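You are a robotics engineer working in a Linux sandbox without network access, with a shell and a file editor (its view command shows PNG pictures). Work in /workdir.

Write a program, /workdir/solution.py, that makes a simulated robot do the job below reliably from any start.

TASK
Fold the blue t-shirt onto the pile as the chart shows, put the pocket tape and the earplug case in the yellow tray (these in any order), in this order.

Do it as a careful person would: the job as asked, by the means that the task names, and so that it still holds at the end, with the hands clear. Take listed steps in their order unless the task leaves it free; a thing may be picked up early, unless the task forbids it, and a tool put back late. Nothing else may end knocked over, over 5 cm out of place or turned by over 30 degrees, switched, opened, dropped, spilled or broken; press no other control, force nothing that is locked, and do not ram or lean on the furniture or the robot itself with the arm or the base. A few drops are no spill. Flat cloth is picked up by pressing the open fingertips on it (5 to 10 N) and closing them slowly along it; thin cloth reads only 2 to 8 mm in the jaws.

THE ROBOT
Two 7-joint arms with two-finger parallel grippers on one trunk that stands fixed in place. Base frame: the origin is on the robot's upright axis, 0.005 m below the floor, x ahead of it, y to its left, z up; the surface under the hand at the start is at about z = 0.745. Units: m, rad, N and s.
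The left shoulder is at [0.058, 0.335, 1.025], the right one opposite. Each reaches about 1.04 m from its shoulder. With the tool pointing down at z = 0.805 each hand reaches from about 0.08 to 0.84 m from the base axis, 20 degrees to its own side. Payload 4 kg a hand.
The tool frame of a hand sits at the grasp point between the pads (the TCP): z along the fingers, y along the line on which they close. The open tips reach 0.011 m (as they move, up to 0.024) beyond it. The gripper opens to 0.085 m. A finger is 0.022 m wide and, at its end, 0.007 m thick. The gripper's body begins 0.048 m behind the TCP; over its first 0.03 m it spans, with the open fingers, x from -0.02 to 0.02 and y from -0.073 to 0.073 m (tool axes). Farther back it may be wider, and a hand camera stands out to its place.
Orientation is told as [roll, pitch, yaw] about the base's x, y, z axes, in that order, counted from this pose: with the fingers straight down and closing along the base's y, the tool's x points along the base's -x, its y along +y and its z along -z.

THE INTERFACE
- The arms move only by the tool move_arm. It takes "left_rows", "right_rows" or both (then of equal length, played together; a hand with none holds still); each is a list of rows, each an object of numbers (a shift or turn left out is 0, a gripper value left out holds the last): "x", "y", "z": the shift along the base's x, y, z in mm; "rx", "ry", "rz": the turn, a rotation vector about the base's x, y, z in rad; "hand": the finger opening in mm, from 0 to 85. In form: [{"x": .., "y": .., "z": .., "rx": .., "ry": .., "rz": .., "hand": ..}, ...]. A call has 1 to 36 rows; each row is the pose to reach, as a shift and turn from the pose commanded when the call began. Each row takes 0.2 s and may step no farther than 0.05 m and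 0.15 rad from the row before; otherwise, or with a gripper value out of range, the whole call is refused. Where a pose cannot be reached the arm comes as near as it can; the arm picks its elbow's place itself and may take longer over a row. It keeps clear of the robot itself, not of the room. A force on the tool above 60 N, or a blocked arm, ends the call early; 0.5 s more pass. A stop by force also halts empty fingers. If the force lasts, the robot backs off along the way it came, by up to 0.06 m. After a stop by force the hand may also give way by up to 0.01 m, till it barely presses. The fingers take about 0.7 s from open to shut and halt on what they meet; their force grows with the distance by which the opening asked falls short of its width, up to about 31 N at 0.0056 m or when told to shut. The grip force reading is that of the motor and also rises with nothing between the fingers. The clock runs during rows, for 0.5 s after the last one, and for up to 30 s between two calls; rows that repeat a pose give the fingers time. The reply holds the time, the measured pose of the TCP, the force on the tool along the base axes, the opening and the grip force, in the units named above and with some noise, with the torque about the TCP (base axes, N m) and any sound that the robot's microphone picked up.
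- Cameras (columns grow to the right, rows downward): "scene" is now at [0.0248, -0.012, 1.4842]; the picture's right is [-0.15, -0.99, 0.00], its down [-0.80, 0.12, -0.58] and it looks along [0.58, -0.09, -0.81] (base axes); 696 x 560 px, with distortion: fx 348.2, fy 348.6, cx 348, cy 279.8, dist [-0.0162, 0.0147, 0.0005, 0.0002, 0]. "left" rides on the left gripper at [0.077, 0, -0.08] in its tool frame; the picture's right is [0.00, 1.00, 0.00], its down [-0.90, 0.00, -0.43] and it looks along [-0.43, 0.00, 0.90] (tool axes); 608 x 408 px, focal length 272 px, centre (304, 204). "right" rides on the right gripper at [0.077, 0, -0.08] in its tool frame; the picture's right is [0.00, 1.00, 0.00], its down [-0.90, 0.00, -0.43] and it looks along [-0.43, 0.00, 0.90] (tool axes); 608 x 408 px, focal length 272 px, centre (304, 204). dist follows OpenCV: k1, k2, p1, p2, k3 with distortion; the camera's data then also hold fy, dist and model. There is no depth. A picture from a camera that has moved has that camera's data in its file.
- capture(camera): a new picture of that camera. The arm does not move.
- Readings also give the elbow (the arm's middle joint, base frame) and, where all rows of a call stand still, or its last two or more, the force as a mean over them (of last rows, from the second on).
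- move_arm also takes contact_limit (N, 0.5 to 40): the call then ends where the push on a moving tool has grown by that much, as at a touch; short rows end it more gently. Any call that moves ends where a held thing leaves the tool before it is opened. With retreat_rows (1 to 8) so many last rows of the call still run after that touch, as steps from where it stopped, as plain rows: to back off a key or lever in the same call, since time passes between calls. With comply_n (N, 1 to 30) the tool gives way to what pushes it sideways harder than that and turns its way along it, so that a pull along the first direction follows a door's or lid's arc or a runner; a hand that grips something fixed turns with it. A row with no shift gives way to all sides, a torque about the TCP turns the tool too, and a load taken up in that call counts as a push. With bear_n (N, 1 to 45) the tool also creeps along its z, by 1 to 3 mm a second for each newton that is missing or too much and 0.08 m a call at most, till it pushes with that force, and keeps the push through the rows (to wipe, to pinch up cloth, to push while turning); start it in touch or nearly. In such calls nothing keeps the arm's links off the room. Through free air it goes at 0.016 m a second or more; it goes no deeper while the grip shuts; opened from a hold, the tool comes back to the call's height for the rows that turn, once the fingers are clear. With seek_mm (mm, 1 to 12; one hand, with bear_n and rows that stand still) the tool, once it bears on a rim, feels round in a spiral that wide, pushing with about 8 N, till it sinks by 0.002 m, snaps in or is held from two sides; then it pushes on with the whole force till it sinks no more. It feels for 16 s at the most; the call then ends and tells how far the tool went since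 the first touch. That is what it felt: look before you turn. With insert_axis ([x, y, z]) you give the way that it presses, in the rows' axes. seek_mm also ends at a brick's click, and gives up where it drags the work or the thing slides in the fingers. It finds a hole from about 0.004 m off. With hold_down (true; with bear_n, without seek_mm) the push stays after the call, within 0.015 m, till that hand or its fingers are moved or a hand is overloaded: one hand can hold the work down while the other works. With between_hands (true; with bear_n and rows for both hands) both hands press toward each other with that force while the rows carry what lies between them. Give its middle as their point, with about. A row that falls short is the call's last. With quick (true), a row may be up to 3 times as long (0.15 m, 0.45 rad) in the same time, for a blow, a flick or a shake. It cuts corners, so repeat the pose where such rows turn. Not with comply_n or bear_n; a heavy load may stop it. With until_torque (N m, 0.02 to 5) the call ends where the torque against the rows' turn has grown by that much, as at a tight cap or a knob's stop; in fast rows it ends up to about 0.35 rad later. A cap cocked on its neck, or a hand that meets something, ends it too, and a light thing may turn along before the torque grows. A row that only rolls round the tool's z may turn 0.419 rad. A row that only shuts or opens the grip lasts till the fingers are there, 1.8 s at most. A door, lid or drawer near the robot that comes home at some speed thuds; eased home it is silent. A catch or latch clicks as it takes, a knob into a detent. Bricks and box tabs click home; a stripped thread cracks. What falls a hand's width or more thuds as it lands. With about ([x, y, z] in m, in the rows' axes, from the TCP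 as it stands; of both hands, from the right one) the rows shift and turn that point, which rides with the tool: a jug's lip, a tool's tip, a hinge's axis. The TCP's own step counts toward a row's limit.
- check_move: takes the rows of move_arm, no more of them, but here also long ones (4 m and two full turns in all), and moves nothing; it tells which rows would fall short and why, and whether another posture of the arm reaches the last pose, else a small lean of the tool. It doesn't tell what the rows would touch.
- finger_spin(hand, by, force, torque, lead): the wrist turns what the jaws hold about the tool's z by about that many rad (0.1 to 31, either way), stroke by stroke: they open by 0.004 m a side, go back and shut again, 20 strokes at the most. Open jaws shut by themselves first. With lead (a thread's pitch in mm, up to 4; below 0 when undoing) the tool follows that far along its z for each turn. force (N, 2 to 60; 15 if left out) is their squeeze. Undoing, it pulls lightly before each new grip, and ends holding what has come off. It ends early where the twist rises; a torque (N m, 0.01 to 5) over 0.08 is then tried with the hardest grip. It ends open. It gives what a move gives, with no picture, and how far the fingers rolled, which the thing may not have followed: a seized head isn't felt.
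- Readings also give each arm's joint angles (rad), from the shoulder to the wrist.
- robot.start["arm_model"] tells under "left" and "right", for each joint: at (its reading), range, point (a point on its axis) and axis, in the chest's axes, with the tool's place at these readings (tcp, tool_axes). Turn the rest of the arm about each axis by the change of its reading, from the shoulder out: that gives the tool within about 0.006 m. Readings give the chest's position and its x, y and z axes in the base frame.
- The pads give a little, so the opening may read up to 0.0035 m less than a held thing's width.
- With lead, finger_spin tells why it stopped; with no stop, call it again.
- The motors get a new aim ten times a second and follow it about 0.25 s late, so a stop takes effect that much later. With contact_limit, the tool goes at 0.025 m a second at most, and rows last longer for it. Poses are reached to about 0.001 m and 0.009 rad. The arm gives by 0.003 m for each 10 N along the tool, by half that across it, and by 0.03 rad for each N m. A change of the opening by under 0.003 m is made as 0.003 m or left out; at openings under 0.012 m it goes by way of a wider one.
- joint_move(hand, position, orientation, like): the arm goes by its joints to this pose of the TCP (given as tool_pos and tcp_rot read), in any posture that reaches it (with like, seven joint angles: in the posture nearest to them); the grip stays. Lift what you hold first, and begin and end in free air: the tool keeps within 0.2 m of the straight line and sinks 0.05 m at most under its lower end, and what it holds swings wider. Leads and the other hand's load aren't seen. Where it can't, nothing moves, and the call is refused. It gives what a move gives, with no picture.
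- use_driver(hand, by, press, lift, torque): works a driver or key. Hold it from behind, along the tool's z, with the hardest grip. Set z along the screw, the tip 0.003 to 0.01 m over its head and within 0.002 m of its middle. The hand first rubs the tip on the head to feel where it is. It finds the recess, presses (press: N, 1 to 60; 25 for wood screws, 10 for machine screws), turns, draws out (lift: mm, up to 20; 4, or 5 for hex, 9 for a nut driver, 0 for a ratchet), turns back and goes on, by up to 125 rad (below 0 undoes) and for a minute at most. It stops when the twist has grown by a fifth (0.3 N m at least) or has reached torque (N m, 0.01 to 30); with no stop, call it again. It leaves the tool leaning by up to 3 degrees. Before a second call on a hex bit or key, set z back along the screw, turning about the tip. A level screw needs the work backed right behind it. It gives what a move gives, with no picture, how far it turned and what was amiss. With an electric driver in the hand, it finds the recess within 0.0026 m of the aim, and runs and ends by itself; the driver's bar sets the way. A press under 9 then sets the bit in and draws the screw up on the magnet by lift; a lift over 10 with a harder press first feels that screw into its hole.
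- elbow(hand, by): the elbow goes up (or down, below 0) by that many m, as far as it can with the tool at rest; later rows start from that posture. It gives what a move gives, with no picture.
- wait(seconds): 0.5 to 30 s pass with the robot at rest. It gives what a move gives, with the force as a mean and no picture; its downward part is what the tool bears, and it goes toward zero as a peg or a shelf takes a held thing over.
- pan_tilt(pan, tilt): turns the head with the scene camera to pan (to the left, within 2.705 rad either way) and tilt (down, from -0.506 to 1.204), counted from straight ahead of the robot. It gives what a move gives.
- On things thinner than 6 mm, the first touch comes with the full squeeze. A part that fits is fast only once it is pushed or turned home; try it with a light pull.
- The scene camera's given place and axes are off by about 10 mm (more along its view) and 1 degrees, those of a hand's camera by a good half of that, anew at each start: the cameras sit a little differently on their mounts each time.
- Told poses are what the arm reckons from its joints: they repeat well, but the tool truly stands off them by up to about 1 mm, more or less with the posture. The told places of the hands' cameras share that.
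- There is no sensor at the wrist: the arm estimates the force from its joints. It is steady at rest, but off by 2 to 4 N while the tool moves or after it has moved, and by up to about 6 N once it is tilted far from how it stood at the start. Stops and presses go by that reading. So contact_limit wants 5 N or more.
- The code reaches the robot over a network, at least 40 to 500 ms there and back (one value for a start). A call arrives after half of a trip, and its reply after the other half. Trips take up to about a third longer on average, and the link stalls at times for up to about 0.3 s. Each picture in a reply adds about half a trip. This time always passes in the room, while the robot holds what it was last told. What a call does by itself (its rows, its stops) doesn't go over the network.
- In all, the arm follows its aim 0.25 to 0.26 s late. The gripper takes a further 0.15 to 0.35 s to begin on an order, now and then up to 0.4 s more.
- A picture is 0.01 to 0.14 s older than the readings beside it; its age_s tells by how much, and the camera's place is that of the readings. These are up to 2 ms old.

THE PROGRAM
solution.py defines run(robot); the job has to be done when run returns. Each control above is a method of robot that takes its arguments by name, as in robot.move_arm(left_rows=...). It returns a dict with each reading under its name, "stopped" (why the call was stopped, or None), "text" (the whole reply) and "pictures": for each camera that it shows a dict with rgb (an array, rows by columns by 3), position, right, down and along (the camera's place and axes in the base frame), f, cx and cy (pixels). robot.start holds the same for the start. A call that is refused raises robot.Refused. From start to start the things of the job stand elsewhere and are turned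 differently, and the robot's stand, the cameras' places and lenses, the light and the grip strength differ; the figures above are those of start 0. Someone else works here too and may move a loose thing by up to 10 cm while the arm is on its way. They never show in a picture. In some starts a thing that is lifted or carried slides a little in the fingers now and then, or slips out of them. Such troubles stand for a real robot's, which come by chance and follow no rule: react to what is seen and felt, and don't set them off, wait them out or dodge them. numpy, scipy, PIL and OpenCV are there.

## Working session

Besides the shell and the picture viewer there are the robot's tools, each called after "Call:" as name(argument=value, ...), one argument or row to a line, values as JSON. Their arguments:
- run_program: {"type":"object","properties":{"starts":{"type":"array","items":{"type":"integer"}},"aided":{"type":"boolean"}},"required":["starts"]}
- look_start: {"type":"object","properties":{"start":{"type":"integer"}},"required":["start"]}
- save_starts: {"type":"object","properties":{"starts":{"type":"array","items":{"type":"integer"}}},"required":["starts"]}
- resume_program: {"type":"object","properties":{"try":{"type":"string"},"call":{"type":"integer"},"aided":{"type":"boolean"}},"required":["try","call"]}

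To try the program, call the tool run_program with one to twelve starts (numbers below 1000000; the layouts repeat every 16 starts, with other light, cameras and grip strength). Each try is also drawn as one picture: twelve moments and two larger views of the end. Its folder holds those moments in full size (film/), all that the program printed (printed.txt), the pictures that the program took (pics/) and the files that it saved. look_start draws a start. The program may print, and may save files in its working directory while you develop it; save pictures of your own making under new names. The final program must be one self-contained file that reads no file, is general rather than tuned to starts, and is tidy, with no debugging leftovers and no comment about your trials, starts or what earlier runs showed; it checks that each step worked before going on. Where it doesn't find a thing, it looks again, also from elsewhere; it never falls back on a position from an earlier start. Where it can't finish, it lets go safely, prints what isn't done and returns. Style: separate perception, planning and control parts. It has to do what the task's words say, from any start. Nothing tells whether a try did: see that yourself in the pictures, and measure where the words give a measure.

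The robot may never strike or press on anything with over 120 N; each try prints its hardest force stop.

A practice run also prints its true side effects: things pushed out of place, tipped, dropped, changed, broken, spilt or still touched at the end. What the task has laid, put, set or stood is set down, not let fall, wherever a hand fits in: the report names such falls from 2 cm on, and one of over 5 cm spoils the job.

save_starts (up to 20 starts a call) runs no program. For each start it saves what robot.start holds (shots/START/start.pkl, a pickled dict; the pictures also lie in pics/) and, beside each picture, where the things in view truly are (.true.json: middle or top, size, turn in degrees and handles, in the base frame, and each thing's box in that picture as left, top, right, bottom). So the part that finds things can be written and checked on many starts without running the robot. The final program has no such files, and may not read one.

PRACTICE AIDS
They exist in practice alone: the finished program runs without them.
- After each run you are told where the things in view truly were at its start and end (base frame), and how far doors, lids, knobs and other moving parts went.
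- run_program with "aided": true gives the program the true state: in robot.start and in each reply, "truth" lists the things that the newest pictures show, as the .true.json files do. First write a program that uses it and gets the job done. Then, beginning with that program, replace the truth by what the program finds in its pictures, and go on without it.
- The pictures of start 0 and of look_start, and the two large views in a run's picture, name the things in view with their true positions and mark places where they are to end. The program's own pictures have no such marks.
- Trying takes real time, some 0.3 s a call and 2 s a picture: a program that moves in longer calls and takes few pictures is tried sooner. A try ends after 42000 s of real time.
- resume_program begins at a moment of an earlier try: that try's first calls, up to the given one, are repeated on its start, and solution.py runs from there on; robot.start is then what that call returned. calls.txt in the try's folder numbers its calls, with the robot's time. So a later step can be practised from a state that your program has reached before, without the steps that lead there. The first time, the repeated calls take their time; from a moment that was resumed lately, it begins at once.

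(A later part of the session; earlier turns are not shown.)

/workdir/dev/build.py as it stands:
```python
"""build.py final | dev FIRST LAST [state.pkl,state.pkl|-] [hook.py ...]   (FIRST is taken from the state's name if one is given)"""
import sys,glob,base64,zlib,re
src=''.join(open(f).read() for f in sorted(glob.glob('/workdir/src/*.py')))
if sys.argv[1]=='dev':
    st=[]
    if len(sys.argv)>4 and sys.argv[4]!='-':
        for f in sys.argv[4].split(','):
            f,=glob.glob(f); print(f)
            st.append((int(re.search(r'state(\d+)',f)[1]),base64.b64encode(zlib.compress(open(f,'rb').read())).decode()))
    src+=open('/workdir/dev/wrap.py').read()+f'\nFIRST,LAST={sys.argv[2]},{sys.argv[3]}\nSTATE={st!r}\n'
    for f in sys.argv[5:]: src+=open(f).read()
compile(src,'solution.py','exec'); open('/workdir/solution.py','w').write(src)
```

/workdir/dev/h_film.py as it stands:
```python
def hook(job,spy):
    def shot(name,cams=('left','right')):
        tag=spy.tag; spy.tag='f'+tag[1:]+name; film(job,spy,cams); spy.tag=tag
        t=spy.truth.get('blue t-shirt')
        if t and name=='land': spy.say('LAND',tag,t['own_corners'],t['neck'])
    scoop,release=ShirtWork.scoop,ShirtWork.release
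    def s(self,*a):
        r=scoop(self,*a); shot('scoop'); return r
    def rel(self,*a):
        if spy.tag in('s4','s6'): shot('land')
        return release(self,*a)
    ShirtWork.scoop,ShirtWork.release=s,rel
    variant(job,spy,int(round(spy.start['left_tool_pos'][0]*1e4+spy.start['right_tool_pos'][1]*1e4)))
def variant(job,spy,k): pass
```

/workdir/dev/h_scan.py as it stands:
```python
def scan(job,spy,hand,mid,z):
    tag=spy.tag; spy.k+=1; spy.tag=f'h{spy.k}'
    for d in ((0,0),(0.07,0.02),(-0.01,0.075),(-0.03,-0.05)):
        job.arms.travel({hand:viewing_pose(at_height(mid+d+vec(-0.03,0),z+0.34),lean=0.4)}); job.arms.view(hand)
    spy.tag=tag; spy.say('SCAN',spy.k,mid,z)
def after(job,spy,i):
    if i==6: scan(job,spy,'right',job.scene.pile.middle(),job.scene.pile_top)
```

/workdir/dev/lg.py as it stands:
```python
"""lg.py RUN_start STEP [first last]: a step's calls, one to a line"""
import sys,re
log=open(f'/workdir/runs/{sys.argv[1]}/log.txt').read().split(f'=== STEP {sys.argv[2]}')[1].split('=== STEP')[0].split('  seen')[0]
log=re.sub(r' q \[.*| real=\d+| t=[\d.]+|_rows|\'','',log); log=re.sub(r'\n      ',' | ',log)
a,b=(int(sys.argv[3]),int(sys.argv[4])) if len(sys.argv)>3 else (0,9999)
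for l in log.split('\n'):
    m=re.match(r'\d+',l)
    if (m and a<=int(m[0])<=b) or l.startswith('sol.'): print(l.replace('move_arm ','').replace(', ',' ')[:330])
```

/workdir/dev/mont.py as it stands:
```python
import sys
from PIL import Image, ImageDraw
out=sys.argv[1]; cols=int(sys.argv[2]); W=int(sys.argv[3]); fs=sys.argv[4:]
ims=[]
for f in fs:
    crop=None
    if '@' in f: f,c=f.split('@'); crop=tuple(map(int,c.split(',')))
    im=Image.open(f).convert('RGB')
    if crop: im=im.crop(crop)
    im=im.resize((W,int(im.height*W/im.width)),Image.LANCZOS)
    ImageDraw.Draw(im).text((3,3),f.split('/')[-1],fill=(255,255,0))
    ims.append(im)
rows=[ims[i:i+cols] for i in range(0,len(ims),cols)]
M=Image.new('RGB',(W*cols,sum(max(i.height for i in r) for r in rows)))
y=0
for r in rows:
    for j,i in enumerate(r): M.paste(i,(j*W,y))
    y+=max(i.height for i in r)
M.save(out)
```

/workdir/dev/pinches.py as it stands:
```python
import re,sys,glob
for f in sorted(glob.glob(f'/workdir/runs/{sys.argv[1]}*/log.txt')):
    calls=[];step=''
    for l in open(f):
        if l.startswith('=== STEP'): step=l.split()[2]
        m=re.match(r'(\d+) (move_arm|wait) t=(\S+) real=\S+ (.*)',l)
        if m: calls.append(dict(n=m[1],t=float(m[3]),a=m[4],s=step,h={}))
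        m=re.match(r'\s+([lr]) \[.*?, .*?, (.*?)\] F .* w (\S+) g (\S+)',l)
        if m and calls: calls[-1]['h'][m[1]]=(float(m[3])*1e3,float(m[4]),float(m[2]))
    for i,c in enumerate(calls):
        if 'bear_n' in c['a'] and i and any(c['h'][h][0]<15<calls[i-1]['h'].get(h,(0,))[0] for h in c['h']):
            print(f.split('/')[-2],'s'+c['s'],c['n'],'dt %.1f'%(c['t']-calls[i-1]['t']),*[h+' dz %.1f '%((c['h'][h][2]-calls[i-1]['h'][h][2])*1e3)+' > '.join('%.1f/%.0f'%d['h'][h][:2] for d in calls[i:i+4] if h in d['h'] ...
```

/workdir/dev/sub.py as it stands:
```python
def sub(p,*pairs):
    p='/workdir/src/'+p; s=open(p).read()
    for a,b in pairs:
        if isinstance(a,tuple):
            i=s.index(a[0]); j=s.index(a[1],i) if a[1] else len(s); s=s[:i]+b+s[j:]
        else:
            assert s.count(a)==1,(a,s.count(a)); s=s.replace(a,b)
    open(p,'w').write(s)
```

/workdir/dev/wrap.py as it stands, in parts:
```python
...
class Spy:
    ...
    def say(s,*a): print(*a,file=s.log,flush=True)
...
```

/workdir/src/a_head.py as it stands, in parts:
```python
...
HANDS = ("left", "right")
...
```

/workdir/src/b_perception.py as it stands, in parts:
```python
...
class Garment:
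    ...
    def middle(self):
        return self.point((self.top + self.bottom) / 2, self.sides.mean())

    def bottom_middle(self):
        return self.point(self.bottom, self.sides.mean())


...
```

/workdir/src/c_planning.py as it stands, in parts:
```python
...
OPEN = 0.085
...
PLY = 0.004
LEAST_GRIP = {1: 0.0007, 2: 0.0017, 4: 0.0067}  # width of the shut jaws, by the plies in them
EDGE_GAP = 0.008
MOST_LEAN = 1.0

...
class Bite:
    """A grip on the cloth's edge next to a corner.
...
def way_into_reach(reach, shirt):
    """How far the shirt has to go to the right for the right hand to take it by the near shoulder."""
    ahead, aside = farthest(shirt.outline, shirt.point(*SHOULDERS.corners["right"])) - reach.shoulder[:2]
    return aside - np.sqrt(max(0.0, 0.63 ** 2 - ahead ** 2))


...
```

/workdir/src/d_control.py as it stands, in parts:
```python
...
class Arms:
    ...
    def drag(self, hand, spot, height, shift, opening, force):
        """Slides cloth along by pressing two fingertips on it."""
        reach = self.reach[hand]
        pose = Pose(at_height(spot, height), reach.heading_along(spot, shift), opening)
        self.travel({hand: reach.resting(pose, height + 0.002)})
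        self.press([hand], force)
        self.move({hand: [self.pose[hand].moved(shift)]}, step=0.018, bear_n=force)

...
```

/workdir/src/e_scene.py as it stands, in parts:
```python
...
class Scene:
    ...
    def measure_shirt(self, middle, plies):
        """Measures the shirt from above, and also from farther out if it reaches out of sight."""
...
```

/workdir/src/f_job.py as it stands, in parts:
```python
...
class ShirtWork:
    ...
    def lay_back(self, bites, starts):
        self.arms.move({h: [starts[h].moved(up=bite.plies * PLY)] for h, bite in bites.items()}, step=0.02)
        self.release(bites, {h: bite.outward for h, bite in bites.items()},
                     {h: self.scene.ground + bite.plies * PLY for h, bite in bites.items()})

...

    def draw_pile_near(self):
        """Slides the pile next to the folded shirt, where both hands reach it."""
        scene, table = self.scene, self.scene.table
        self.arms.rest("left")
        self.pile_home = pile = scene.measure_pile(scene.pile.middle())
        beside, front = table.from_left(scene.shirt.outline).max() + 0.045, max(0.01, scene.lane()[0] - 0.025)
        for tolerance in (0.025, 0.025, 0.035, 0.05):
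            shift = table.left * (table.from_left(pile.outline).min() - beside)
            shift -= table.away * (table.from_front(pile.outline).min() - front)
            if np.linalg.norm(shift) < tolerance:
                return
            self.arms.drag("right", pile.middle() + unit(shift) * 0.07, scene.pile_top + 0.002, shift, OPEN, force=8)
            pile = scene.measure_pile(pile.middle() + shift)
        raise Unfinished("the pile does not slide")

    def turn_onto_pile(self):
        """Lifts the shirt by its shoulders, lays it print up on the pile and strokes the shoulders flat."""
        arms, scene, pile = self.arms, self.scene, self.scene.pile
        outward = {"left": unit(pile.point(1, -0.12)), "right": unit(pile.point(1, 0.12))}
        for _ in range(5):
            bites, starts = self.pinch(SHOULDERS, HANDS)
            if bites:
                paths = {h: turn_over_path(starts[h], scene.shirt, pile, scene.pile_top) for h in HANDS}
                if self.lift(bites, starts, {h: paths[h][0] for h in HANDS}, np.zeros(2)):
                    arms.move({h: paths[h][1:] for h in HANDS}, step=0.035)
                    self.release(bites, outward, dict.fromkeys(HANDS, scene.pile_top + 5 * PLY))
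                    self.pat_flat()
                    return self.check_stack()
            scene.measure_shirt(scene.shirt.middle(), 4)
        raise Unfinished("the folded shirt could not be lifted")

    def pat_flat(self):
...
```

```bash
cd /workdir && python3 - <<'E'
exec(open('dev/sub.py').read())
sub('c_planning.py',
 ('EDGE_GAP = 0.008\n','STROKE_HEIGHT = {1: 0.004, 2: 0.009, 4: 0.03}  # by the plies on the table: a lower stroke drags them\nEDGE_GAP = 0.008\n'))
sub('f_job.py',
 ('{h: self.scene.ground + bite.plies * PLY for h, bite in bites.items()}','{h: self.scene.ground + STROKE_HEIGHT[bite.plies] for h, bite in bites.items()}'),
 ('''    def draw_pile_near(self):
        """Slides the pile next to the folded shirt, where both hands reach it."""
        scene, table = self.scene, self.scene.table
''','''    def bring_shoulders_into_reach(self):
        """Draws the folded shirt to the right by its crease, if the right hand could only take it at a slant."""
        arms, scene, shirt = self.arms, self.scene, self.scene.shirt
        distance = way_into_reach(arms.reach["right"], shirt)
        if distance > 0.03:
            shift = -scene.table.left * distance
            arms.drag("right", shirt.bottom_middle() + shirt.up * 0.06, scene.ground + 4 * PLY, shift, OPEN, force=6)
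            scene.measure_shirt(shirt.middle() + shift, 4)

    def draw_pile_near(self):
        """Slides the pile next to the folded shirt, where both hands reach it."""
        scene, table = self.scene, self.scene.table
        self.bring_shoulders_into_reach()
'''),
 ('''            scene.measure_shirt(scene.shirt.middle(), 4)
''','''            scene.measure_shirt(scene.shirt.middle(), 4)
            self.bring_shoulders_into_reach()
'''))
E
cat > dev/h_x.py <<'E'
def variant(job,spy,k):
    STROKE_HEIGHT[4]=(0.03,0.024,0.036)[k%3]; which=(k//3)%2; spy.say('VARIANT',STROKE_HEIGHT[4],HANDS[which])
    fills=Bite.fills; n={}
    def f(self,w):
        n[spy.tag]=n.get(spy.tag,0)+1
        if n[spy.tag]==1+which: return False
        return fills(self,w)
    Bite.fills=f
E
python3 dev/build.py dev 0 7 - dev/h_film.py dev/h_scan.py dev/h_x.py
```

```text
(no output)
```

Call:
run_program(
  starts=[48,49,51,52,54,55,56,57,59,60,62,63],
  aided=true,
)

```text
start 48: the program ran to its end; ended at 489 s after 276 calls; force stops 0; side effects: ww tray was pushed out of place; ww pile was pushed out of place; picture: runs/029_start48/film.png
truly, at the start (base frame, m): blue t-shirt middle [0.732, -0.196, 0.747], its own corners (two of the hem, then the upper outer ends) [[0.981, -0.563, 0.747], [0.484, -0.563, 0.747], [0.37, -0.014, 0.747], [1.094, -0.013, 0.746]], the middle of its top edge [0.732, 0.118, 0.747], 100% lying open; pocket tape middle [0.387, 0.184, 0.758], turned -173.0 degrees; yellow tray top [0.537, 0.229, 0.749], turned -90.0 degrees; earplug case middle [0.394, 0.355, 0.755], turned 70.0 degrees; yellow tray middle [0.537, 0.229, 0.76], turned -90.0 degrees
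truly, at the end (base frame, m): blue t-shirt middle [0.501, -0.348, 0.796], its own corners (two of the hem, then the upper outer ends) [[0.619, -0.319, 0.797], [0.576, -0.417, 0.799], [0.535, -0.274, 0.798], [0.552, -0.403, 0.795]], the middle of its top edge [0.663, -0.326, 0.809], 27% lying open; pocket tape middle [0.692, 0.344, 0.758], turned -91.0 degrees; yellow tray top [0.84, 0.364, 0.749], turned -90.0 degrees; earplug case middle [0.693, 0.407, 0.755], turned 89.0 degrees; folded t-shirt middle [0.521, -0.34, 0.774], turned -85.0 degrees; folded t-shirt middle [0.538, -0.342, 0.754], turned -88.0 degrees
real 6115

start 49: the program ran to its end; ended at 553 s after 246 calls; force stops 0; side effects: ww tray was pushed out of place; ww pile was pushed out of place; picture: runs/029_start49/film.png
truly, at the start (base frame, m): blue t-shirt middle [0.723, -0.247, 0.745], its own corners (two of the hem, then the upper outer ends) [[0.937, -0.636, 0.745], [0.442, -0.59, 0.745], [0.379, -0.033, 0.744], [1.1, -0.099, 0.744]], the middle of its top edge [0.751, 0.065, 0.745], 100% lying open; pocket tape middle [0.423, 0.203, 0.756], turned -82.0 degrees; yellow tray top [0.567, 0.193, 0.747], turned -95.0 degrees; earplug case middle [0.41, 0.288, 0.753], turned -131.0 degrees; yellow tray middle [0.567, 0.193, 0.758], turned -95.0 degrees
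truly, at the end (base frame, m): blue t-shirt middle [0.518, -0.387, 0.792], its own corners (two of the hem, then the upper outer ends) [[0.649, -0.38, 0.79], [0.618, -0.453, 0.791], [0.573, -0.322, 0.796], [0.542, -0.489, 0.792]], the middle of its top edge [0.707, -0.422, 0.769], 28% lying open; pocket tape middle [0.747, 0.347, 0.756], turned 86.0 degrees; yellow tray top [0.893, 0.29, 0.747], turned -95.0 degrees; earplug case middle [0.742, 0.285, 0.753], turned -95.0 degrees; folded t-shirt middle [0.515, -0.392, 0.772], turned -102.0 degrees; folded t-shirt middle [0.53, -0.407, 0.752], turned -104.0 degrees
FAILED in turn_onto_pile Unfinished('the shirt does not show its print as the pile does')
real 6494

start 51: the program ran to its end; ended at 476 s after 273 calls; force stops 0; side effects: ww tray was pushed out of place; ww pile was pushed out of place; picture: runs/029_start51/film.png
truly, at the start (base frame, m): blue t-shirt middle [0.739, -0.257, 0.748], its own corners (two of the hem, then the upper outer ends) [[0.997, -0.617, 0.747], [0.5, -0.63, 0.747], [0.372, -0.084, 0.747], [1.096, -0.065, 0.747]], the middle of its top edge [0.731, 0.056, 0.747], 100% lying open; pocket tape middle [0.382, 0.165, 0.759], turned -97.0 degrees; yellow tray top [0.533, 0.163, 0.75], turned -89.0 degrees; earplug case middle [0.39, 0.321, 0.756], turned 120.0 degrees; yellow tray middle [0.533, 0.163, 0.761], turned -89.0 degrees
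truly, at the end (base frame, m): blue t-shirt middle [0.515, -0.35, 0.795], its own corners (two of the hem, then the upper outer ends) [[0.637, -0.286, 0.793], [0.634, -0.42, 0.798], [0.534, -0.25, 0.799], [0.589, -0.41, 0.801]], the middle of its top edge [0.705, -0.359, 0.786], 29% lying open; pocket tape middle [0.675, 0.282, 0.759], turned -88.0 degrees; yellow tray top [0.822, 0.3, 0.75], turned -88.0 degrees; earplug case middle [0.674, 0.344, 0.756], turned 91.0 degrees; folded t-shirt middle [0.53, -0.349, 0.775], turned -85.0 degrees; folded t-shirt middle [0.547, -0.352, 0.755], turned -88.0 degrees
real 6048

start 52: the program ran to its end; ended at 460 s after 258 calls; force stops 0; side effects: ww pile was pushed out of place; ww tray was pushed out of place; picture: runs/029_start52/film.png
truly, at the start (base frame, m): blue t-shirt middle [0.759, -0.153, 0.741], its own corners (two of the hem, then the upper outer ends) [[1.018, -0.513, 0.741], [0.521, -0.527, 0.741], [0.392, 0.019, 0.741], [1.116, 0.04, 0.741]], the middle of its top edge [0.75, 0.16, 0.741], 100% lying open; pocket tape middle [0.455, 0.119, 0.752], turned -89.0 degrees; yellow tray top [0.552, 0.266, 0.743], turned -88.0 degrees; earplug case middle [0.497, 0.417, 0.749], turned -22.0 degrees; yellow tray middle [0.552, 0.266, 0.754], turned -88.0 degrees
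truly, at the end (base frame, m): blue t-shirt middle [0.529, -0.335, 0.79], its own corners (two of the hem, then the upper outer ends) [[0.669, -0.292, 0.792], [0.663, -0.445, 0.794], [0.547, -0.249, 0.792], [0.537, -0.39, 0.789]], the middle of its top edge [0.7, -0.329, 0.792], 27% lying open; pocket tape middle [0.683, 0.391, 0.752], turned 92.0 degrees; yellow tray top [0.83, 0.409, 0.743], turned -88.0 degrees; earplug case middle [0.68, 0.447, 0.749], turned 92.0 degrees; folded t-shirt middle [0.547, -0.336, 0.769], turned -89.0 degrees; folded t-shirt middle [0.565, -0.345, 0.748], turned -91.0 degrees
real 6086

start 54: the program ran to its end; ended at 519 s after 261 calls; force stops 0; side effects: ww tray was pushed out of place; ww pile was pushed out of place; picture: runs/029_start54/film.png
truly, at the start (base frame, m): blue t-shirt middle [0.732, -0.153, 0.744], its own corners (two of the hem, then the upper outer ends) [[0.989, -0.514, 0.744], [0.492, -0.526, 0.744], [0.366, 0.021, 0.744], [1.09, 0.038, 0.744]], the middle of its top edge [0.725, 0.16, 0.744], 100% lying open; pocket tape middle [0.396, 0.403, 0.755], turned 95.0 degrees; yellow tray top [0.527, 0.267, 0.746], turned -89.0 degrees; earplug case middle [0.382, 0.235, 0.752], turned -47.0 degrees; yellow tray middle [0.527, 0.267, 0.757], turned -89.0 degrees
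truly, at the end (base frame, m): blue t-shirt middle [0.51, -0.338, 0.793], its own corners (two of the hem, then the upper outer ends) [[0.626, -0.288, 0.793], [0.582, -0.421, 0.8], [0.523, -0.279, 0.799], [0.559, -0.387, 0.796]], the middle of its top edge [0.679, -0.324, 0.796], 28% lying open; pocket tape middle [0.676, 0.449, 0.755], turned 91.0 degrees; yellow tray top [0.825, 0.407, 0.746], turned -88.0 degrees; earplug case middle [0.676, 0.39, 0.752], turned 92.0 degrees; folded t-shirt middle [0.523, -0.326, 0.772], turned -88.0 degrees; folded t-shirt middle [0.541, -0.333, 0.751], turned -90.0 degrees
real 6417

start 55: the program ran to its end; ended at 474 s after 258 calls; force stops 0; side effects: ww tray was pushed out of place; ww pile was pushed out of place; picture: runs/029_start55/film.png
truly, at the start (base frame, m): blue t-shirt middle [0.683, -0.25, 0.75], its own corners (two of the hem, then the upper outer ends) [[0.912, -0.63, 0.749], [0.415, -0.604, 0.749], [0.331, -0.049, 0.749], [1.054, -0.087, 0.749]], the middle of its top edge [0.699, 0.063, 0.749], 100% lying open; pocket tape middle [0.365, 0.161, 0.761], turned 124.0 degrees; yellow tray top [0.51, 0.185, 0.752], turned -93.0 degrees; earplug case middle [0.355, 0.285, 0.758], turned 135.0 degrees; yellow tray middle [0.51, 0.185, 0.763], turned -93.0 degrees
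truly, at the end (base frame, m): blue t-shirt middle [0.501, -0.382, 0.799], its own corners (two of the hem, then the upper outer ends) [[0.622, -0.323, 0.796], [0.559, -0.471, 0.808], [0.527, -0.316, 0.805], [0.553, -0.429, 0.8]], the middle of its top edge [0.678, -0.356, 0.8], 28% lying open; pocket tape middle [0.727, 0.344, 0.761], turned -93.0 degrees; yellow tray top [0.874, 0.292, 0.752], turned -93.0 degrees; earplug case middle [0.724, 0.287, 0.758], turned 87.0 degrees; folded t-shirt middle [0.518, -0.379, 0.777], turned -85.0 degrees; folded t-shirt middle [0.534, -0.377, 0.757], turned -87.0 degrees
real 5970

start 56: the program ran to its end; ended at 499 s after 251 calls; force stops 0; side effects: ww pile was pushed out of place; ww tray was pushed out of place; picture: runs/029_start56/film.png
truly, at the start (base frame, m): blue t-shirt middle [0.668, -0.274, 0.743], its own corners (two of the hem, then the upper outer ends) [[0.882, -0.663, 0.743], [0.387, -0.618, 0.743], [0.324, -0.06, 0.742], [1.045, -0.126, 0.742]], the middle of its top edge [0.696, 0.037, 0.743], 100% lying open; pocket tape middle [0.405, 0.045, 0.754], turned -56.0 degrees; yellow tray top [0.512, 0.166, 0.745], turned -95.0 degrees; earplug case middle [0.422, 0.3, 0.751], turned -6.0 degrees; yellow tray middle [0.512, 0.166, 0.756], turned -95.0 degrees
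truly, at the end (base frame, m): blue t-shirt middle [0.48, -0.41, 0.792], its own corners (two of the hem, then the upper outer ends) [[0.616, -0.363, 0.791], [0.548, -0.505, 0.796], [0.525, -0.343, 0.801], [0.527, -0.464, 0.794]], the middle of its top edge [0.658, -0.407, 0.782], 27% lying open; pocket tape middle [0.74, 0.335, 0.754], turned 85.0 degrees; yellow tray top [0.885, 0.276, 0.745], turned -95.0 degrees; earplug case middle [0.735, 0.276, 0.751], turned -95.0 degrees; folded t-shirt middle [0.503, -0.405, 0.77], turned -92.0 degrees; folded t-shirt middle [0.519, -0.411, 0.75], turned -95.0 degrees
real 5919

start 57: the program ran to its end; ended at 650 s after 285 calls; force stops 0; side effects: ww tray was pushed out of place; ww pile was pushed out of place; picture: runs/029_start57/film.png
truly, at the start (base frame, m): blue t-shirt middle [0.7, -0.165, 0.733], its own corners (two of the hem, then the upper outer ends) [[0.971, -0.517, 0.732], [0.474, -0.547, 0.732], [0.328, -0.005, 0.732], [1.051, 0.039, 0.732]], the middle of its top edge [0.682, 0.147, 0.732], 100% lying open; pocket tape middle [0.357, 0.099, 0.743], turned -52.0 degrees; yellow tray top [0.48, 0.247, 0.734], turned -87.0 degrees; earplug case middle [0.383, 0.372, 0.74], turned -9.0 degrees; yellow tray middle [0.48, 0.247, 0.745], turned -87.0 degrees
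truly, at the end (base frame, m): blue t-shirt middle [0.497, -0.306, 0.781], its own corners (two of the hem, then the upper outer ends) [[0.625, -0.241, 0.788], [0.581, -0.395, 0.781], [0.537, -0.233, 0.789], [0.539, -0.373, 0.786]], the middle of its top edge [0.675, -0.288, 0.771], 27% lying open; pocket tape middle [0.655, 0.385, 0.743], turned 94.0 degrees; yellow tray top [0.803, 0.402, 0.734], turned -87.0 degrees; earplug case middle [0.652, 0.439, 0.74], turned 93.0 degrees; folded t-shirt middle [0.523, -0.304, 0.76], turned -91.0 degrees; folded t-shirt middle [0.54, -0.318, 0.74], turned -94.0 degrees
real 6839

start 59: the program ran to its end; ended at 600 s after 269 calls; force stops 0; side effects: ww tray was pushed out of place; ww pile was pushed out of place; picture: runs/029_start59/film.png
truly, at the start (base frame, m): blue t-shirt middle [0.726, -0.307, 0.745], its own corners (two of the hem, then the upper outer ends) [[0.956, -0.686, 0.744], [0.459, -0.662, 0.744], [0.373, -0.107, 0.744], [1.097, -0.143, 0.744]], the middle of its top edge [0.742, 0.006, 0.744], 100% lying open; pocket tape middle [0.385, 0.092, 0.756], turned -77.0 degrees; yellow tray top [0.552, 0.127, 0.747], turned -93.0 degrees; earplug case middle [0.43, 0.203, 0.753], turned 146.0 degrees; yellow tray middle [0.552, 0.127, 0.758], turned -93.0 degrees
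truly, at the end (base frame, m): blue t-shirt middle [0.507, -0.371, 0.794], its own corners (two of the hem, then the upper outer ends) [[0.646, -0.351, 0.8], [0.586, -0.47, 0.793], [0.549, -0.314, 0.796], [0.535, -0.442, 0.8]], the middle of its top edge [0.679, -0.383, 0.792], 26% lying open; pocket tape middle [0.72, 0.231, 0.756], turned -93.0 degrees; yellow tray top [0.871, 0.241, 0.747], turned -93.0 degrees; earplug case middle [0.724, 0.294, 0.753], turned 87.0 degrees; folded t-shirt middle [0.525, -0.367, 0.772], turned -101.0 degrees; folded t-shirt middle [0.54, -0.38, 0.752], turned -104.0 degrees
real 6943

start 60: the program ran to its end; ended at 453 s after 267 calls; force stops 0; side effects: ww tray was pushed out of place; ww pile was pushed out of place; picture: runs/029_start60/film.png
truly, at the start (base frame, m): blue t-shirt middle [0.762, -0.294, 0.751], its own corners (two of the hem, then the upper outer ends) [[0.992, -0.673, 0.751], [0.495, -0.649, 0.751], [0.41, -0.094, 0.75], [1.133, -0.13, 0.75]], the middle of its top edge [0.778, 0.019, 0.751], 100% lying open; pocket tape middle [0.456, 0.038, 0.762], turned -86.0 degrees; yellow tray top [0.589, 0.14, 0.753], turned -93.0 degrees; earplug case middle [0.491, 0.26, 0.759], turned -162.0 degrees; yellow tray middle [0.589, 0.14, 0.764], turned -93.0 degrees
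truly, at the end (base frame, m): blue t-shirt middle [0.525, -0.375, 0.799], its own corners (two of the hem, then the upper outer ends) [[0.674, -0.307, 0.802], [0.608, -0.489, 0.804], [0.581, -0.301, 0.802], [0.563, -0.437, 0.805]], the middle of its top edge [0.7, -0.346, 0.79], 28% lying open; pocket tape middle [0.731, 0.256, 0.762], turned -90.0 degrees; yellow tray top [0.882, 0.263, 0.753], turned -93.0 degrees; earplug case middle [0.733, 0.316, 0.759], turned -93.0 degrees; folded t-shirt middle [0.551, -0.374, 0.778], turned -86.0 degrees; folded t-shirt middle [0.568, -0.374, 0.758], turned -88.0 degrees
real 5800

start 62: the program ran to its end; ended at 528 s after 291 calls; force stops 0; side effects: ww pile was pushed out of place; ww tray was pushed out of place; picture: runs/029_start62/film.png
truly, at the start (base frame, m): blue t-shirt middle [0.776, -0.238, 0.752], its own corners (two of the hem, then the upper outer ends) [[1.011, -0.614, 0.751], [0.513, -0.596, 0.751], [0.421, -0.042, 0.751], [1.144, -0.069, 0.751]], the middle of its top edge [0.787, 0.075, 0.751], 100% lying open; pocket tape middle [0.438, 0.088, 0.762], turned -77.0 degrees; yellow tray top [0.596, 0.194, 0.753], turned -92.0 degrees; earplug case middle [0.429, 0.166, 0.759], turned -120.0 degrees; yellow tray middle [0.596, 0.194, 0.764], turned -92.0 degrees
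truly, at the end (base frame, m): blue t-shirt middle [0.55, -0.369, 0.799], its own corners (two of the hem, then the upper outer ends) [[0.682, -0.324, 0.805], [0.66, -0.43, 0.799], [0.605, -0.299, 0.803], [0.605, -0.452, 0.8]], the middle of its top edge [0.732, -0.363, 0.79], 28% lying open; pocket tape middle [0.736, 0.366, 0.762], turned 88.0 degrees; yellow tray top [0.885, 0.314, 0.753], turned -92.0 degrees; earplug case middle [0.734, 0.308, 0.759], turned 88.0 degrees; folded t-shirt middle [0.554, -0.365, 0.779], turned -89.0 degrees; folded t-shirt middle [0.571, -0.37, 0.759], turned -92.0 degrees
real 6844

start 63: the program ran to its end; ended at 499 s after 252 calls; force stops 0; side effects: ww pile was pushed out of place; ww tray was pushed out of place; picture: runs/029_start63/film.png
truly, at the start (base frame, m): blue t-shirt middle [0.719, -0.238, 0.734], its own corners (two of the hem, then the upper outer ends) [[0.982, -0.596, 0.734], [0.485, -0.615, 0.734], [0.351, -0.07, 0.733], [1.074, -0.042, 0.733]], the middle of its top edge [0.707, 0.075, 0.733], 100% lying open; pocket tape middle [0.35, 0.121, 0.745], turned -78.0 degrees; yellow tray top [0.508, 0.179, 0.736], turned -88.0 degrees; earplug case middle [0.445, 0.286, 0.742], turned 16.0 degrees; yellow tray middle [0.508, 0.179, 0.747], turned -88.0 degrees
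truly, at the end (base frame, m): blue t-shirt middle [0.523, -0.363, 0.782], its own corners (two of the hem, then the upper outer ends) [[0.628, -0.294, 0.78], [0.647, -0.413, 0.783], [0.54, -0.282, 0.786], [0.593, -0.406, 0.79]], the middle of its top edge [0.688, -0.295, 0.773], 28% lying open; pocket tape middle [0.668, 0.302, 0.745], turned -88.0 degrees; yellow tray top [0.817, 0.324, 0.736], turned -88.0 degrees; earplug case middle [0.666, 0.363, 0.742], turned 92.0 degrees; folded t-shirt middle [0.54, -0.347, 0.761], turned -68.0 degrees; folded t-shirt middle [0.554, -0.352, 0.741], turned -70.0 degrees
real 6196
```

```bash
cd /workdir; grep -H VARIANT runs/029_*/log.txt; python3 dev/stack.py 029; python3 dev/pinches.py 029 | grep s6; python3 - <<'E'
exec(open('/workdir/dev/lib.py').read())
for d in sorted(glob.glob('/workdir/runs/029*')):
    run=d.split('/')[-1]
    log=open(d+'/log.txt').read()
    print(run,*[x[12:] for x in re.findall('seen shirt.*',log)[-2:]],sep=' | ')
E
```

```text
runs/029_start48/log.txt:VARIANT 0.03 right
runs/029_start49/log.txt:VARIANT 0.024 left
runs/029_start51/log.txt:VARIANT 0.03 left
runs/029_start52/log.txt:VARIANT 0.03 left
runs/029_start54/log.txt:VARIANT 0.024 right
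runs/029_start55/log.txt:VARIANT 0.024 right
runs/029_start56/log.txt:VARIANT 0.036 right
runs/029_start57/log.txt:VARIANT 0.03 right
runs/029_start59/log.txt:VARIANT 0.03 right
runs/029_start60/log.txt:VARIANT 0.03 right
runs/029_start62/log.txt:VARIANT 0.024 left
runs/029_start63/log.txt:VARIANT 0.036 right
029_start48 pile 0.350 0.269 stack 0.347 0.275 corners [[150, -135], [-168, -124], [-166, 139], [161, 116]] hem [[103, -15], [52, 79]] neck [146, -5] top 35 true pile [[3, -2]]
029_start51 pile 0.353 0.271 stack 0.368 0.279 corners [[167, -118], [-174, -134], [-170, 134], [165, 127]] hem [[111, -52], [97, 81]] neck [173, 26] top 32 true pile [[0, 2]]
029_start52 pile 0.350 0.268 stack 0.355 0.274 corners [[159, -114], [-175, -130], [-169, 133], [141, 132]] hem [[123, -41], [114, 112]] neck [153, -3] top 33 true pile [[0, 1]]
029_start54 pile 0.354 0.272 stack 0.362 0.285 corners [[156, -137], [-174, -127], [-160, 148], [175, 107]] hem [[105, -39], [56, 92]] neck [157, 0] top 36 true pile [[1, -5]]
029_start55 pile 0.350 0.270 stack 0.360 0.279 corners [[156, -143], [-172, -130], [-163, 141], [179, 101]] hem [[113, -47], [38, 95]] neck [166, -10] top 35 true pile [[5, -1]]
029_start56 pile 0.352 0.270 stack 0.359 0.277 corners [[134, -142], [-187, -129], [-177, 146], [157, 116]] hem [[109, -49], [47, 96]] neck [153, -6] top 34 true pile [[-2, -2]]
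029_start57 pile 0.350 0.270 stack 0.353 0.280 corners [[-184, -120], [-161, 153], [163, 107], [149, -134]] hem [[106, -64], [66, 91]] neck [157, -18] top 37 true pile [[6, 2]]
029_start59 pile 0.350 0.270 stack 0.358 0.273 corners [[-174, -118], [-158, 144], [180, 96], [148, -138]] hem [[120, -41], [85, 88]] neck [159, -16] top 41 true pile [[5, -1]]
029_start60 pile 0.349 0.269 stack 0.353 0.279 corners [[153, -132], [-176, -133], [-166, 137], [160, 112]] hem [[134, -58], [56, 119]] neck [157, -17] top 34 true pile [[7, 1]]
029_start62 pile 0.351 0.269 stack 0.369 0.273 corners [[181, -119], [-161, -139], [-164, 133], [174, 123]] hem [[130, -40], [107, 65]] neck [180, -1] top 32 true pile [[2, -1]]
029_start63 pile 0.351 0.270 stack 0.361 0.276 corners [[160, -132], [-180, -134], [-165, 141], [160, 108]] hem [[106, -22], [79, 95]] neck [162, 1] top 33 true pile [[5, -6]]
029_start48 s6 212 dt 5.4 l dz -1.1 6.7/33 > 6.5/32 > 6.5/32 | r dz 0.5 9.5/39 > 9.2/39 > 9.2/38 |
029_start48 s6 230 dt 5.0 l dz 1.6 7.3/34 > 6.7/33 > 6.7/32 | r dz 1.5 8.8/35 > 8.5/33 > 8.5/33 |
029_start48 s6 249 dt 5.6 l dz 1.5 7.5/35 > 7.3/33 > 7.3/33 > 6.7/32 | r dz 1.7 8.5/38 > 8.0/38 > 7.5/36 > 7.5/35 |
029_start49 s6 205 dt 5.4 l dz 0.9 8.3/40 > 8.1/37 > 8.1/37 | r dz -0.6 8.8/43 > 8.3/42 > 8.3/42 |
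029_start49 s6 224 dt 6.6 l dz 1.9 8.8/44 > 8.3/44 > 8.1/42 > 7.5/42 | r dz 0.7 9.9/37 > 9.6/36 > 9.1/35 > 9.1/34 |
029_start51 s6 219 dt 5.5 l dz 1.0 11.9/21 > 11.2/19 > 11.2/19 | r dz 1.6 10.6/19 > 9.2/17 > 8.9/16 |
029_start51 s6 246 dt 5.5 l dz -0.1 11.2/21 > 10.9/20 > 10.6/19 > 9.9/18 | r dz 2.0 11.6/19 > 10.6/15 > 9.9/14 > 9.6/14 |
029_start52 s6 214 dt 6.4 l dz 0.5 11.9/20 > 10.4/16 > 10.4/16 | r dz -1.7 11.2/20 > 9.7/17 > 9.7/16 |
029_start52 s6 233 dt 5.3 l dz -0.4 12.2/20 > 11.2/18 > 10.8/17 > 10.1/15 | r dz 0.6 11.9/20 > 11.2/18 > 10.8/19 > 10.1/16 |
029_start54 s6 206 dt 5.8 l dz 0.6 7.2/22 > 6.7/21 > 6.7/21 | r dz -0.7 11.3/24 > 10.8/24 > 10.8/24 |
029_start54 s6 234 dt 5.8 l dz 1.3 7.9/24 > 7.2/23 > 7.2/23 > 6.7/22 | r dz 0.7 10.8/23 > 10.1/22 > 10.1/21 > 9.6/20 |
029_start55 s6 212 dt 5.5 l dz 2.3 8.3/31 > 8.1/30 > 8.1/30 | r dz -0.1 9.1/31 > 8.8/31 > 8.8/31 |
029_start55 s6 231 dt 5.3 l dz -0.4 9.9/27 > 9.1/25 > 8.8/23 > 8.8/23 | r dz -0.7 10.4/26 > 9.9/25 > 9.6/24 > 9.1/23 |
029_start56 s6 205 dt 5.2 l dz -1.3 7.7/30 > 7.3/29 > 7.3/29 | r dz -1.1 9.2/32 > 8.8/31 > 8.8/31 |
029_start56 s6 223 dt 4.8 l dz 0.6 7.7/31 > 7.3/30 > 7.3/30 | r dz 0.2 11.2/20 > 9.7/31 > 9.2/30 > 9.2/30 |
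029_start56 s6 224 dt 2.3 l dz -2.6 7.7/31 > 7.3/30 > 7.3/30 > 7.3/29 | r dz -1.7 9.7/31 > 9.2/30 > 9.2/30 > 8.8/29 |
029_start57 s6 237 dt 6.4 l dz 2.2 8.4/39 > 8.0/37 > 8.0/37 | r dz 0.0 8.4/39 > 8.4/38 > 8.4/38 |
029_start57 s6 256 dt 6.4 l dz 0.4 9.2/39 > 8.4/37 > 8.4/37 > 8.4/36 | r dz 0.1 10.0/38 > 9.6/37 > 9.2/36 > 9.2/35 |
029_start59 s6 206 dt 6.2 l dz 0.3 8.4/24 > 8.1/23 > 8.1/23 | r dz -1.0 8.7/26 > 8.4/25 > 8.4/25 |
029_start59 s6 237 dt 5.3 l dz -0.4 8.4/28 > 7.5/27 > 7.5/26 > 6.9/24 | r dz -1.7 11.1/28 > 10.8/28 > 10.5/27 > 9.9/27 |
029_start60 s6 223 dt 5.5 l dz 0.3 9.7/27 > 9.0/24 > 8.6/24 | r dz 0.4 10.1/28 > 9.4/26 > 9.4/26 |
029_start60 s6 242 dt 5.5 l dz -0.8 9.0/26 > 8.6/26 > 8.2/25 > 8.2/25 | r dz 1.0 9.7/27 > 9.0/26 > 9.0/25 > 8.6/25 |
029_start62 s6 204 dt 5.3 l dz 1.3 10.9/19 > 9.7/16 > 9.7/16 | r dz 0.1 13.3/16 > 12.9/16 |
029_start62 s6 235 dt 5.7 l dz 0.1 12.1/19 > 10.9/16 > 10.9/16 | r dz -0.6 6.6/17 > 6.6/16 > 6.6/17 |
029_start62 s6 264 dt 5.4 l dz 0.7 11.3/21 > 10.1/19 > 10.1/18 > 9.7/18 | r dz 0.6 10.5/19 > 9.7/18 > 9.7/18 > 9.7/18 |
029_start63 s6 205 dt 6.4 l dz 3.3 8.0/34 > 7.1/31 > 6.7/31 | r dz 0.8 9.2/35 > 8.8/35 > 8.8/35 |
029_start63 s6 224 dt 5.9 l dz 5.7 8.0/35 > 7.6/34 > 7.6/32 > 7.1/33 | r dz 1.4 11.1/34 > 10.1/31 > 10.1/30 > 9.7/28 |
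029_start48 | middle [0.524 0.057] dir 91.6 L 0.384 W 0.269 neckoff 0.002 | middle [0.521 0.058] dir 91.3 L 0.365 W 0.270 neckoff 0.008
029_start49 | middle [0.541 0.008] dir 86.9 L 0.375 W 0.269 neckoff 0.015 | middle [0.541 0.002] dir 87.2 L 0.356 W 0.272 neckoff 0.009
029_start51 | middle [0.512 0.055] dir 89.3 L 0.377 W 0.274 neckoff -0.034 | middle [0.535 0.096] dir 101.6 L 0.373 W 0.276 neckoff -0.025
029_start52 | middle [0.519 0.047] dir 92.1 L 0.375 W 0.272 neckoff -0.003 | middle [0.521 0.04 ] dir 91.6 L 0.361 W 0.274 neckoff 0.001
029_start54 | middle [0.502 0.063] dir 92.4 L 0.384 W 0.279 neckoff 0.000 | middle [0.47  0.063] dir 84.2 L 0.375 W 0.278 neckoff 0.004
029_start55 | middle [0.529 0.026] dir 86.4 L 0.382 W 0.276 neckoff 0.003 | middle [0.528 0.022] dir 85.8 L 0.366 W 0.276 neckoff 0.003
029_start56 | middle [0.54  0.001] dir 86.6 L 0.386 W 0.274 neckoff 0.001 | middle [ 0.539 -0.007] dir 86.5 L 0.368 W 0.274 neckoff -0.001
029_start57 | middle [0.486 0.088] dir 94.0 L 0.377 W 0.276 neckoff 0.006 | middle [0.486 0.087] dir 95.3 L 0.365 W 0.279 neckoff 0.007
029_start59 | middle [0.515 0.035] dir 86.6 L 0.380 W 0.272 neckoff 0.005 | middle [0.485 0.033] dir 77.3 L 0.372 W 0.272 neckoff 0.008
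029_start60 | middle [0.555 0.024] dir 88.7 L 0.380 W 0.280 neckoff 0.013 | middle [0.556 0.02 ] dir 88.9 L 0.365 W 0.282 neckoff 0.017
029_start62 | middle [0.536 0.021] dir 89.0 L 0.374 W 0.273 neckoff 0.000 | middle [0.484 0.078] dir 92.1 L 0.366 W 0.275 neckoff 0.007
029_start63 | middle [0.502 0.075] dir 94.1 L 0.390 W 0.267 neckoff 0.006 | middle [0.503 0.069] dir 93.7 L 0.375 W 0.269 neckoff 0.009
```

View /tmp/a.png

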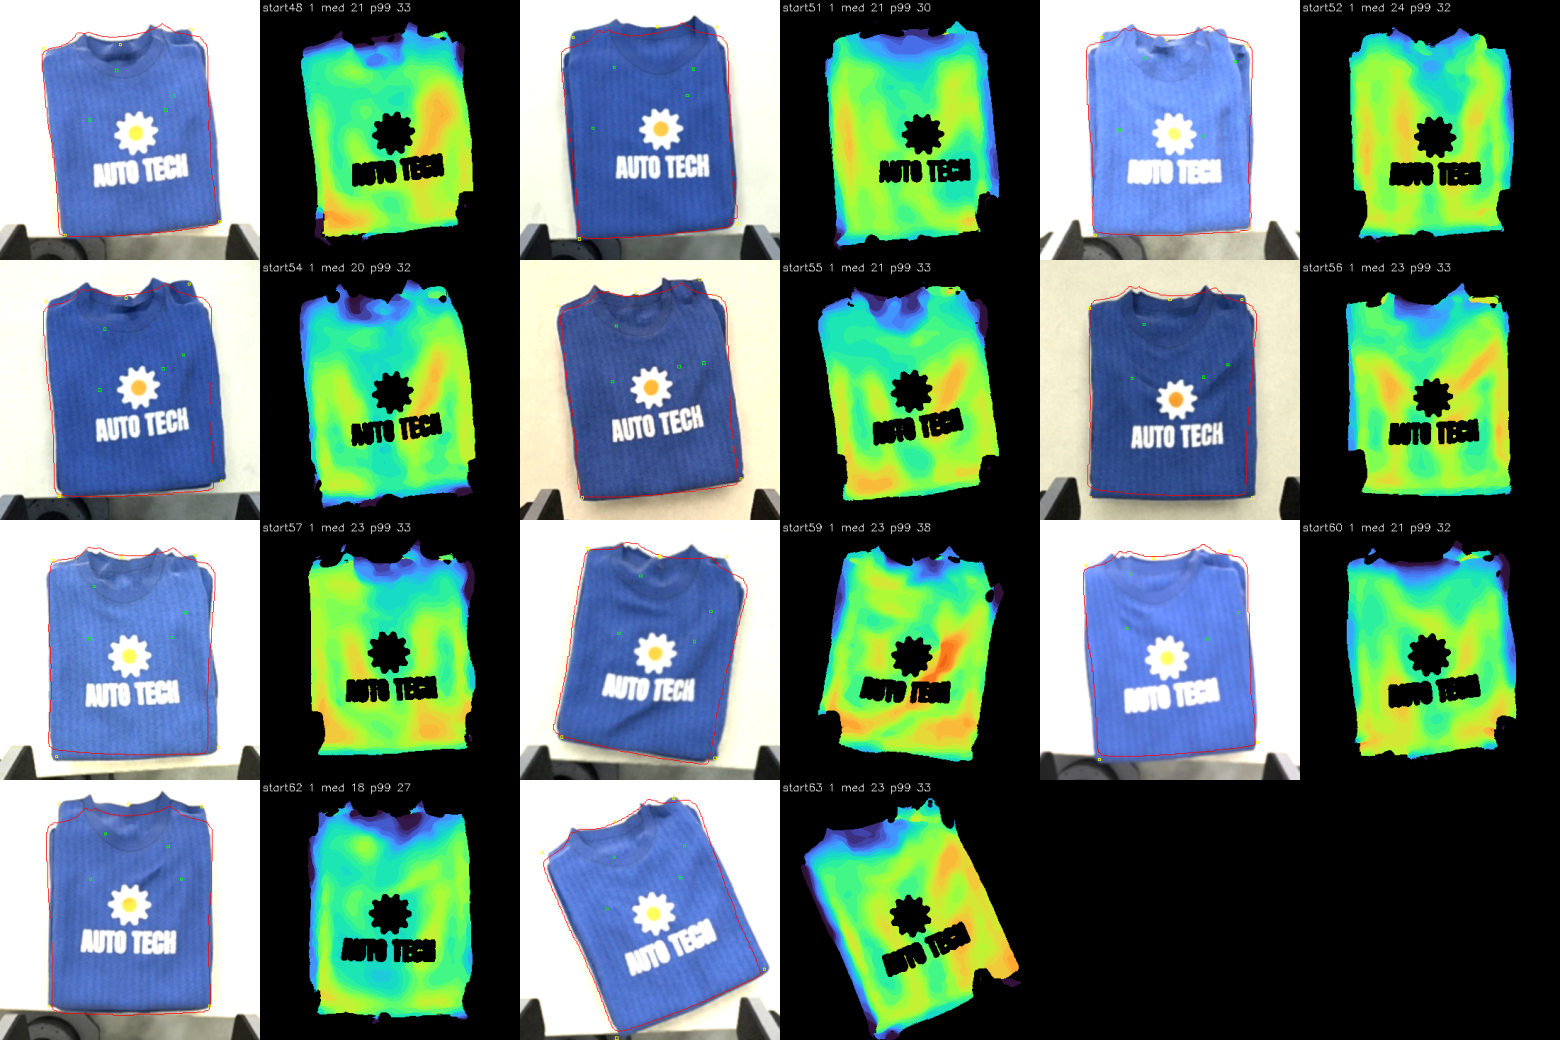

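```bash
cd /workdir && python3 dev/mont.py /tmp/b.png 4 440 $(ls runs/029_start49/v*.jpg | grep -E '_(s6|f6)' | head -16); grep "true blue" runs/029_start49/log.txt | tail -1; python3 dev/lg.py 029_start49 6 | cut -c1-200 | tail -24
```

```text
  true blue t-shirt {'centre': [0.518, -0.387, 0.792], 'corners': [[0.393, -0.22, 0.801], [0.334, -0.474, 0.79], [0.677, -0.525, 0.802], [0.728, -0.325, 0.761]], 'top_z': 0.814, 'own_corners': [[0.649, -0.38, 0.79], [0.618, -0.453, 0.791], [0.573, -0.322, 0.796], [0.542, -0.489, 0.792]], 'lies_open': 0.28, 'neck': [0.707, -0.422, 0.769]}
222 {left: 3 right: 3 bear_n: 7} | l [0.6558 0.1497 0.7715] F [-2.6 3.0 4.3] w 0.0855 g 2.9 | r [0.4585 0.1474 0.772] F [-2.4 3.4 2.9] w 0.0861 g 2.1
223 {left: 3 right: 3 bear_n: 7} | l [0.6563 0.1497 0.7707] F [-0.9 4.0 4.6] w 0.0855 g 2.9 | r [0.459 0.1469 0.7705] F [-1.9 3.4 2.4] w 0.0861 g 3.0
224 {left: 21 right: 21 bear_n: 7} | l [0.6527 0.0882 0.7726] F [-2.4 1.1 9.2] w 0.0088 g 43.8 | r [0.462 0.085 0.7712] F [0.9 1.9 4.7] w 0.0099 g 37.2
225 {left: 2 right: 2} | l [0.6516 0.0892 0.7817] F [-1.0 0.2 -0.6] w 0.0083 g 43.8 | r [0.4603 0.0842 0.781] F [0.1 0.4 -3.3] w 0.0096 g 36.0
226 capture left
227 capture right
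228 {left: 5 right: 5} | l [0.65 0.0277 0.8789] F [-1.8 1.9 -1.1] w 0.0081 g 42.3 | r [0.46 0.027 0.8723] F [0.1 0.9 -0.6] w 0.0091 g 34.7
229 {left: 36 right: 36} | l [0.5697 -0.2874 0.8992] F [-1.9 1.3 -0.5] w 0.0075 g 42.1 | r [0.5254 -0.4762 0.8955] F [-0.1 -0.1 -2.1] w 0.0091 g 34.1
230 {left: 4 right: 4} | l [0.6115 -0.2949 0.8257] F [-1.3 1.3 0.4] w 0.0081 g 42.2 | r [0.5662 -0.4851 0.8267] F [0.3 0.8 -0.7] w 0.0091 g 34.2
231 capture left
232 capture right
233 {left: 12 right: 12} | l [0.7225 -0.302 0.8754] F [-2.1 0.7 -0.7] w 0.0281 g 0.0 | r [0.6773 -0.5227 0.8746] F [-2.5 0.1 -1.9] w 0.0281 g 0.0
234 {left: 27} | l [0.3912 0.5295 1.0701] F [-2.3 0.8 -1.0] w 0.0853 g 0.1
235 {right: 15} | r [0.5515 -0.3982 0.8746] F [-0.7 -1.1 -1.6] w 0.0853 g 0.2
236 {right: 2} | r [0.5516 -0.3974 0.8447] F [-1.2 0.4 -1.1] w 0.0853 g 0.0
237 {right: 36} | r [0.5019 -0.4393 0.8162] F [2.6 1.9 -1.3] w 0.0853 g 0.1
238 {right: 36} | r [0.4657 -0.3176 0.8462] F [0.0 0.3 -1.7] w 0.0853 g 0.0
239 {right: 36} | r [0.3506 -0.4265 0.8453] F [-1.3 1.4 -3.0] w 0.0853 g 0.1
240 {right: 8} | r [0.4225 -0.39 1.1393] F [-0.9 0.2 -1.8] w 0.0853 g 0.0
241 capture right
sol.Unfinished: the shirt does not show its print as the pile does
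242 capture left
243 capture right
244 capture scene
```

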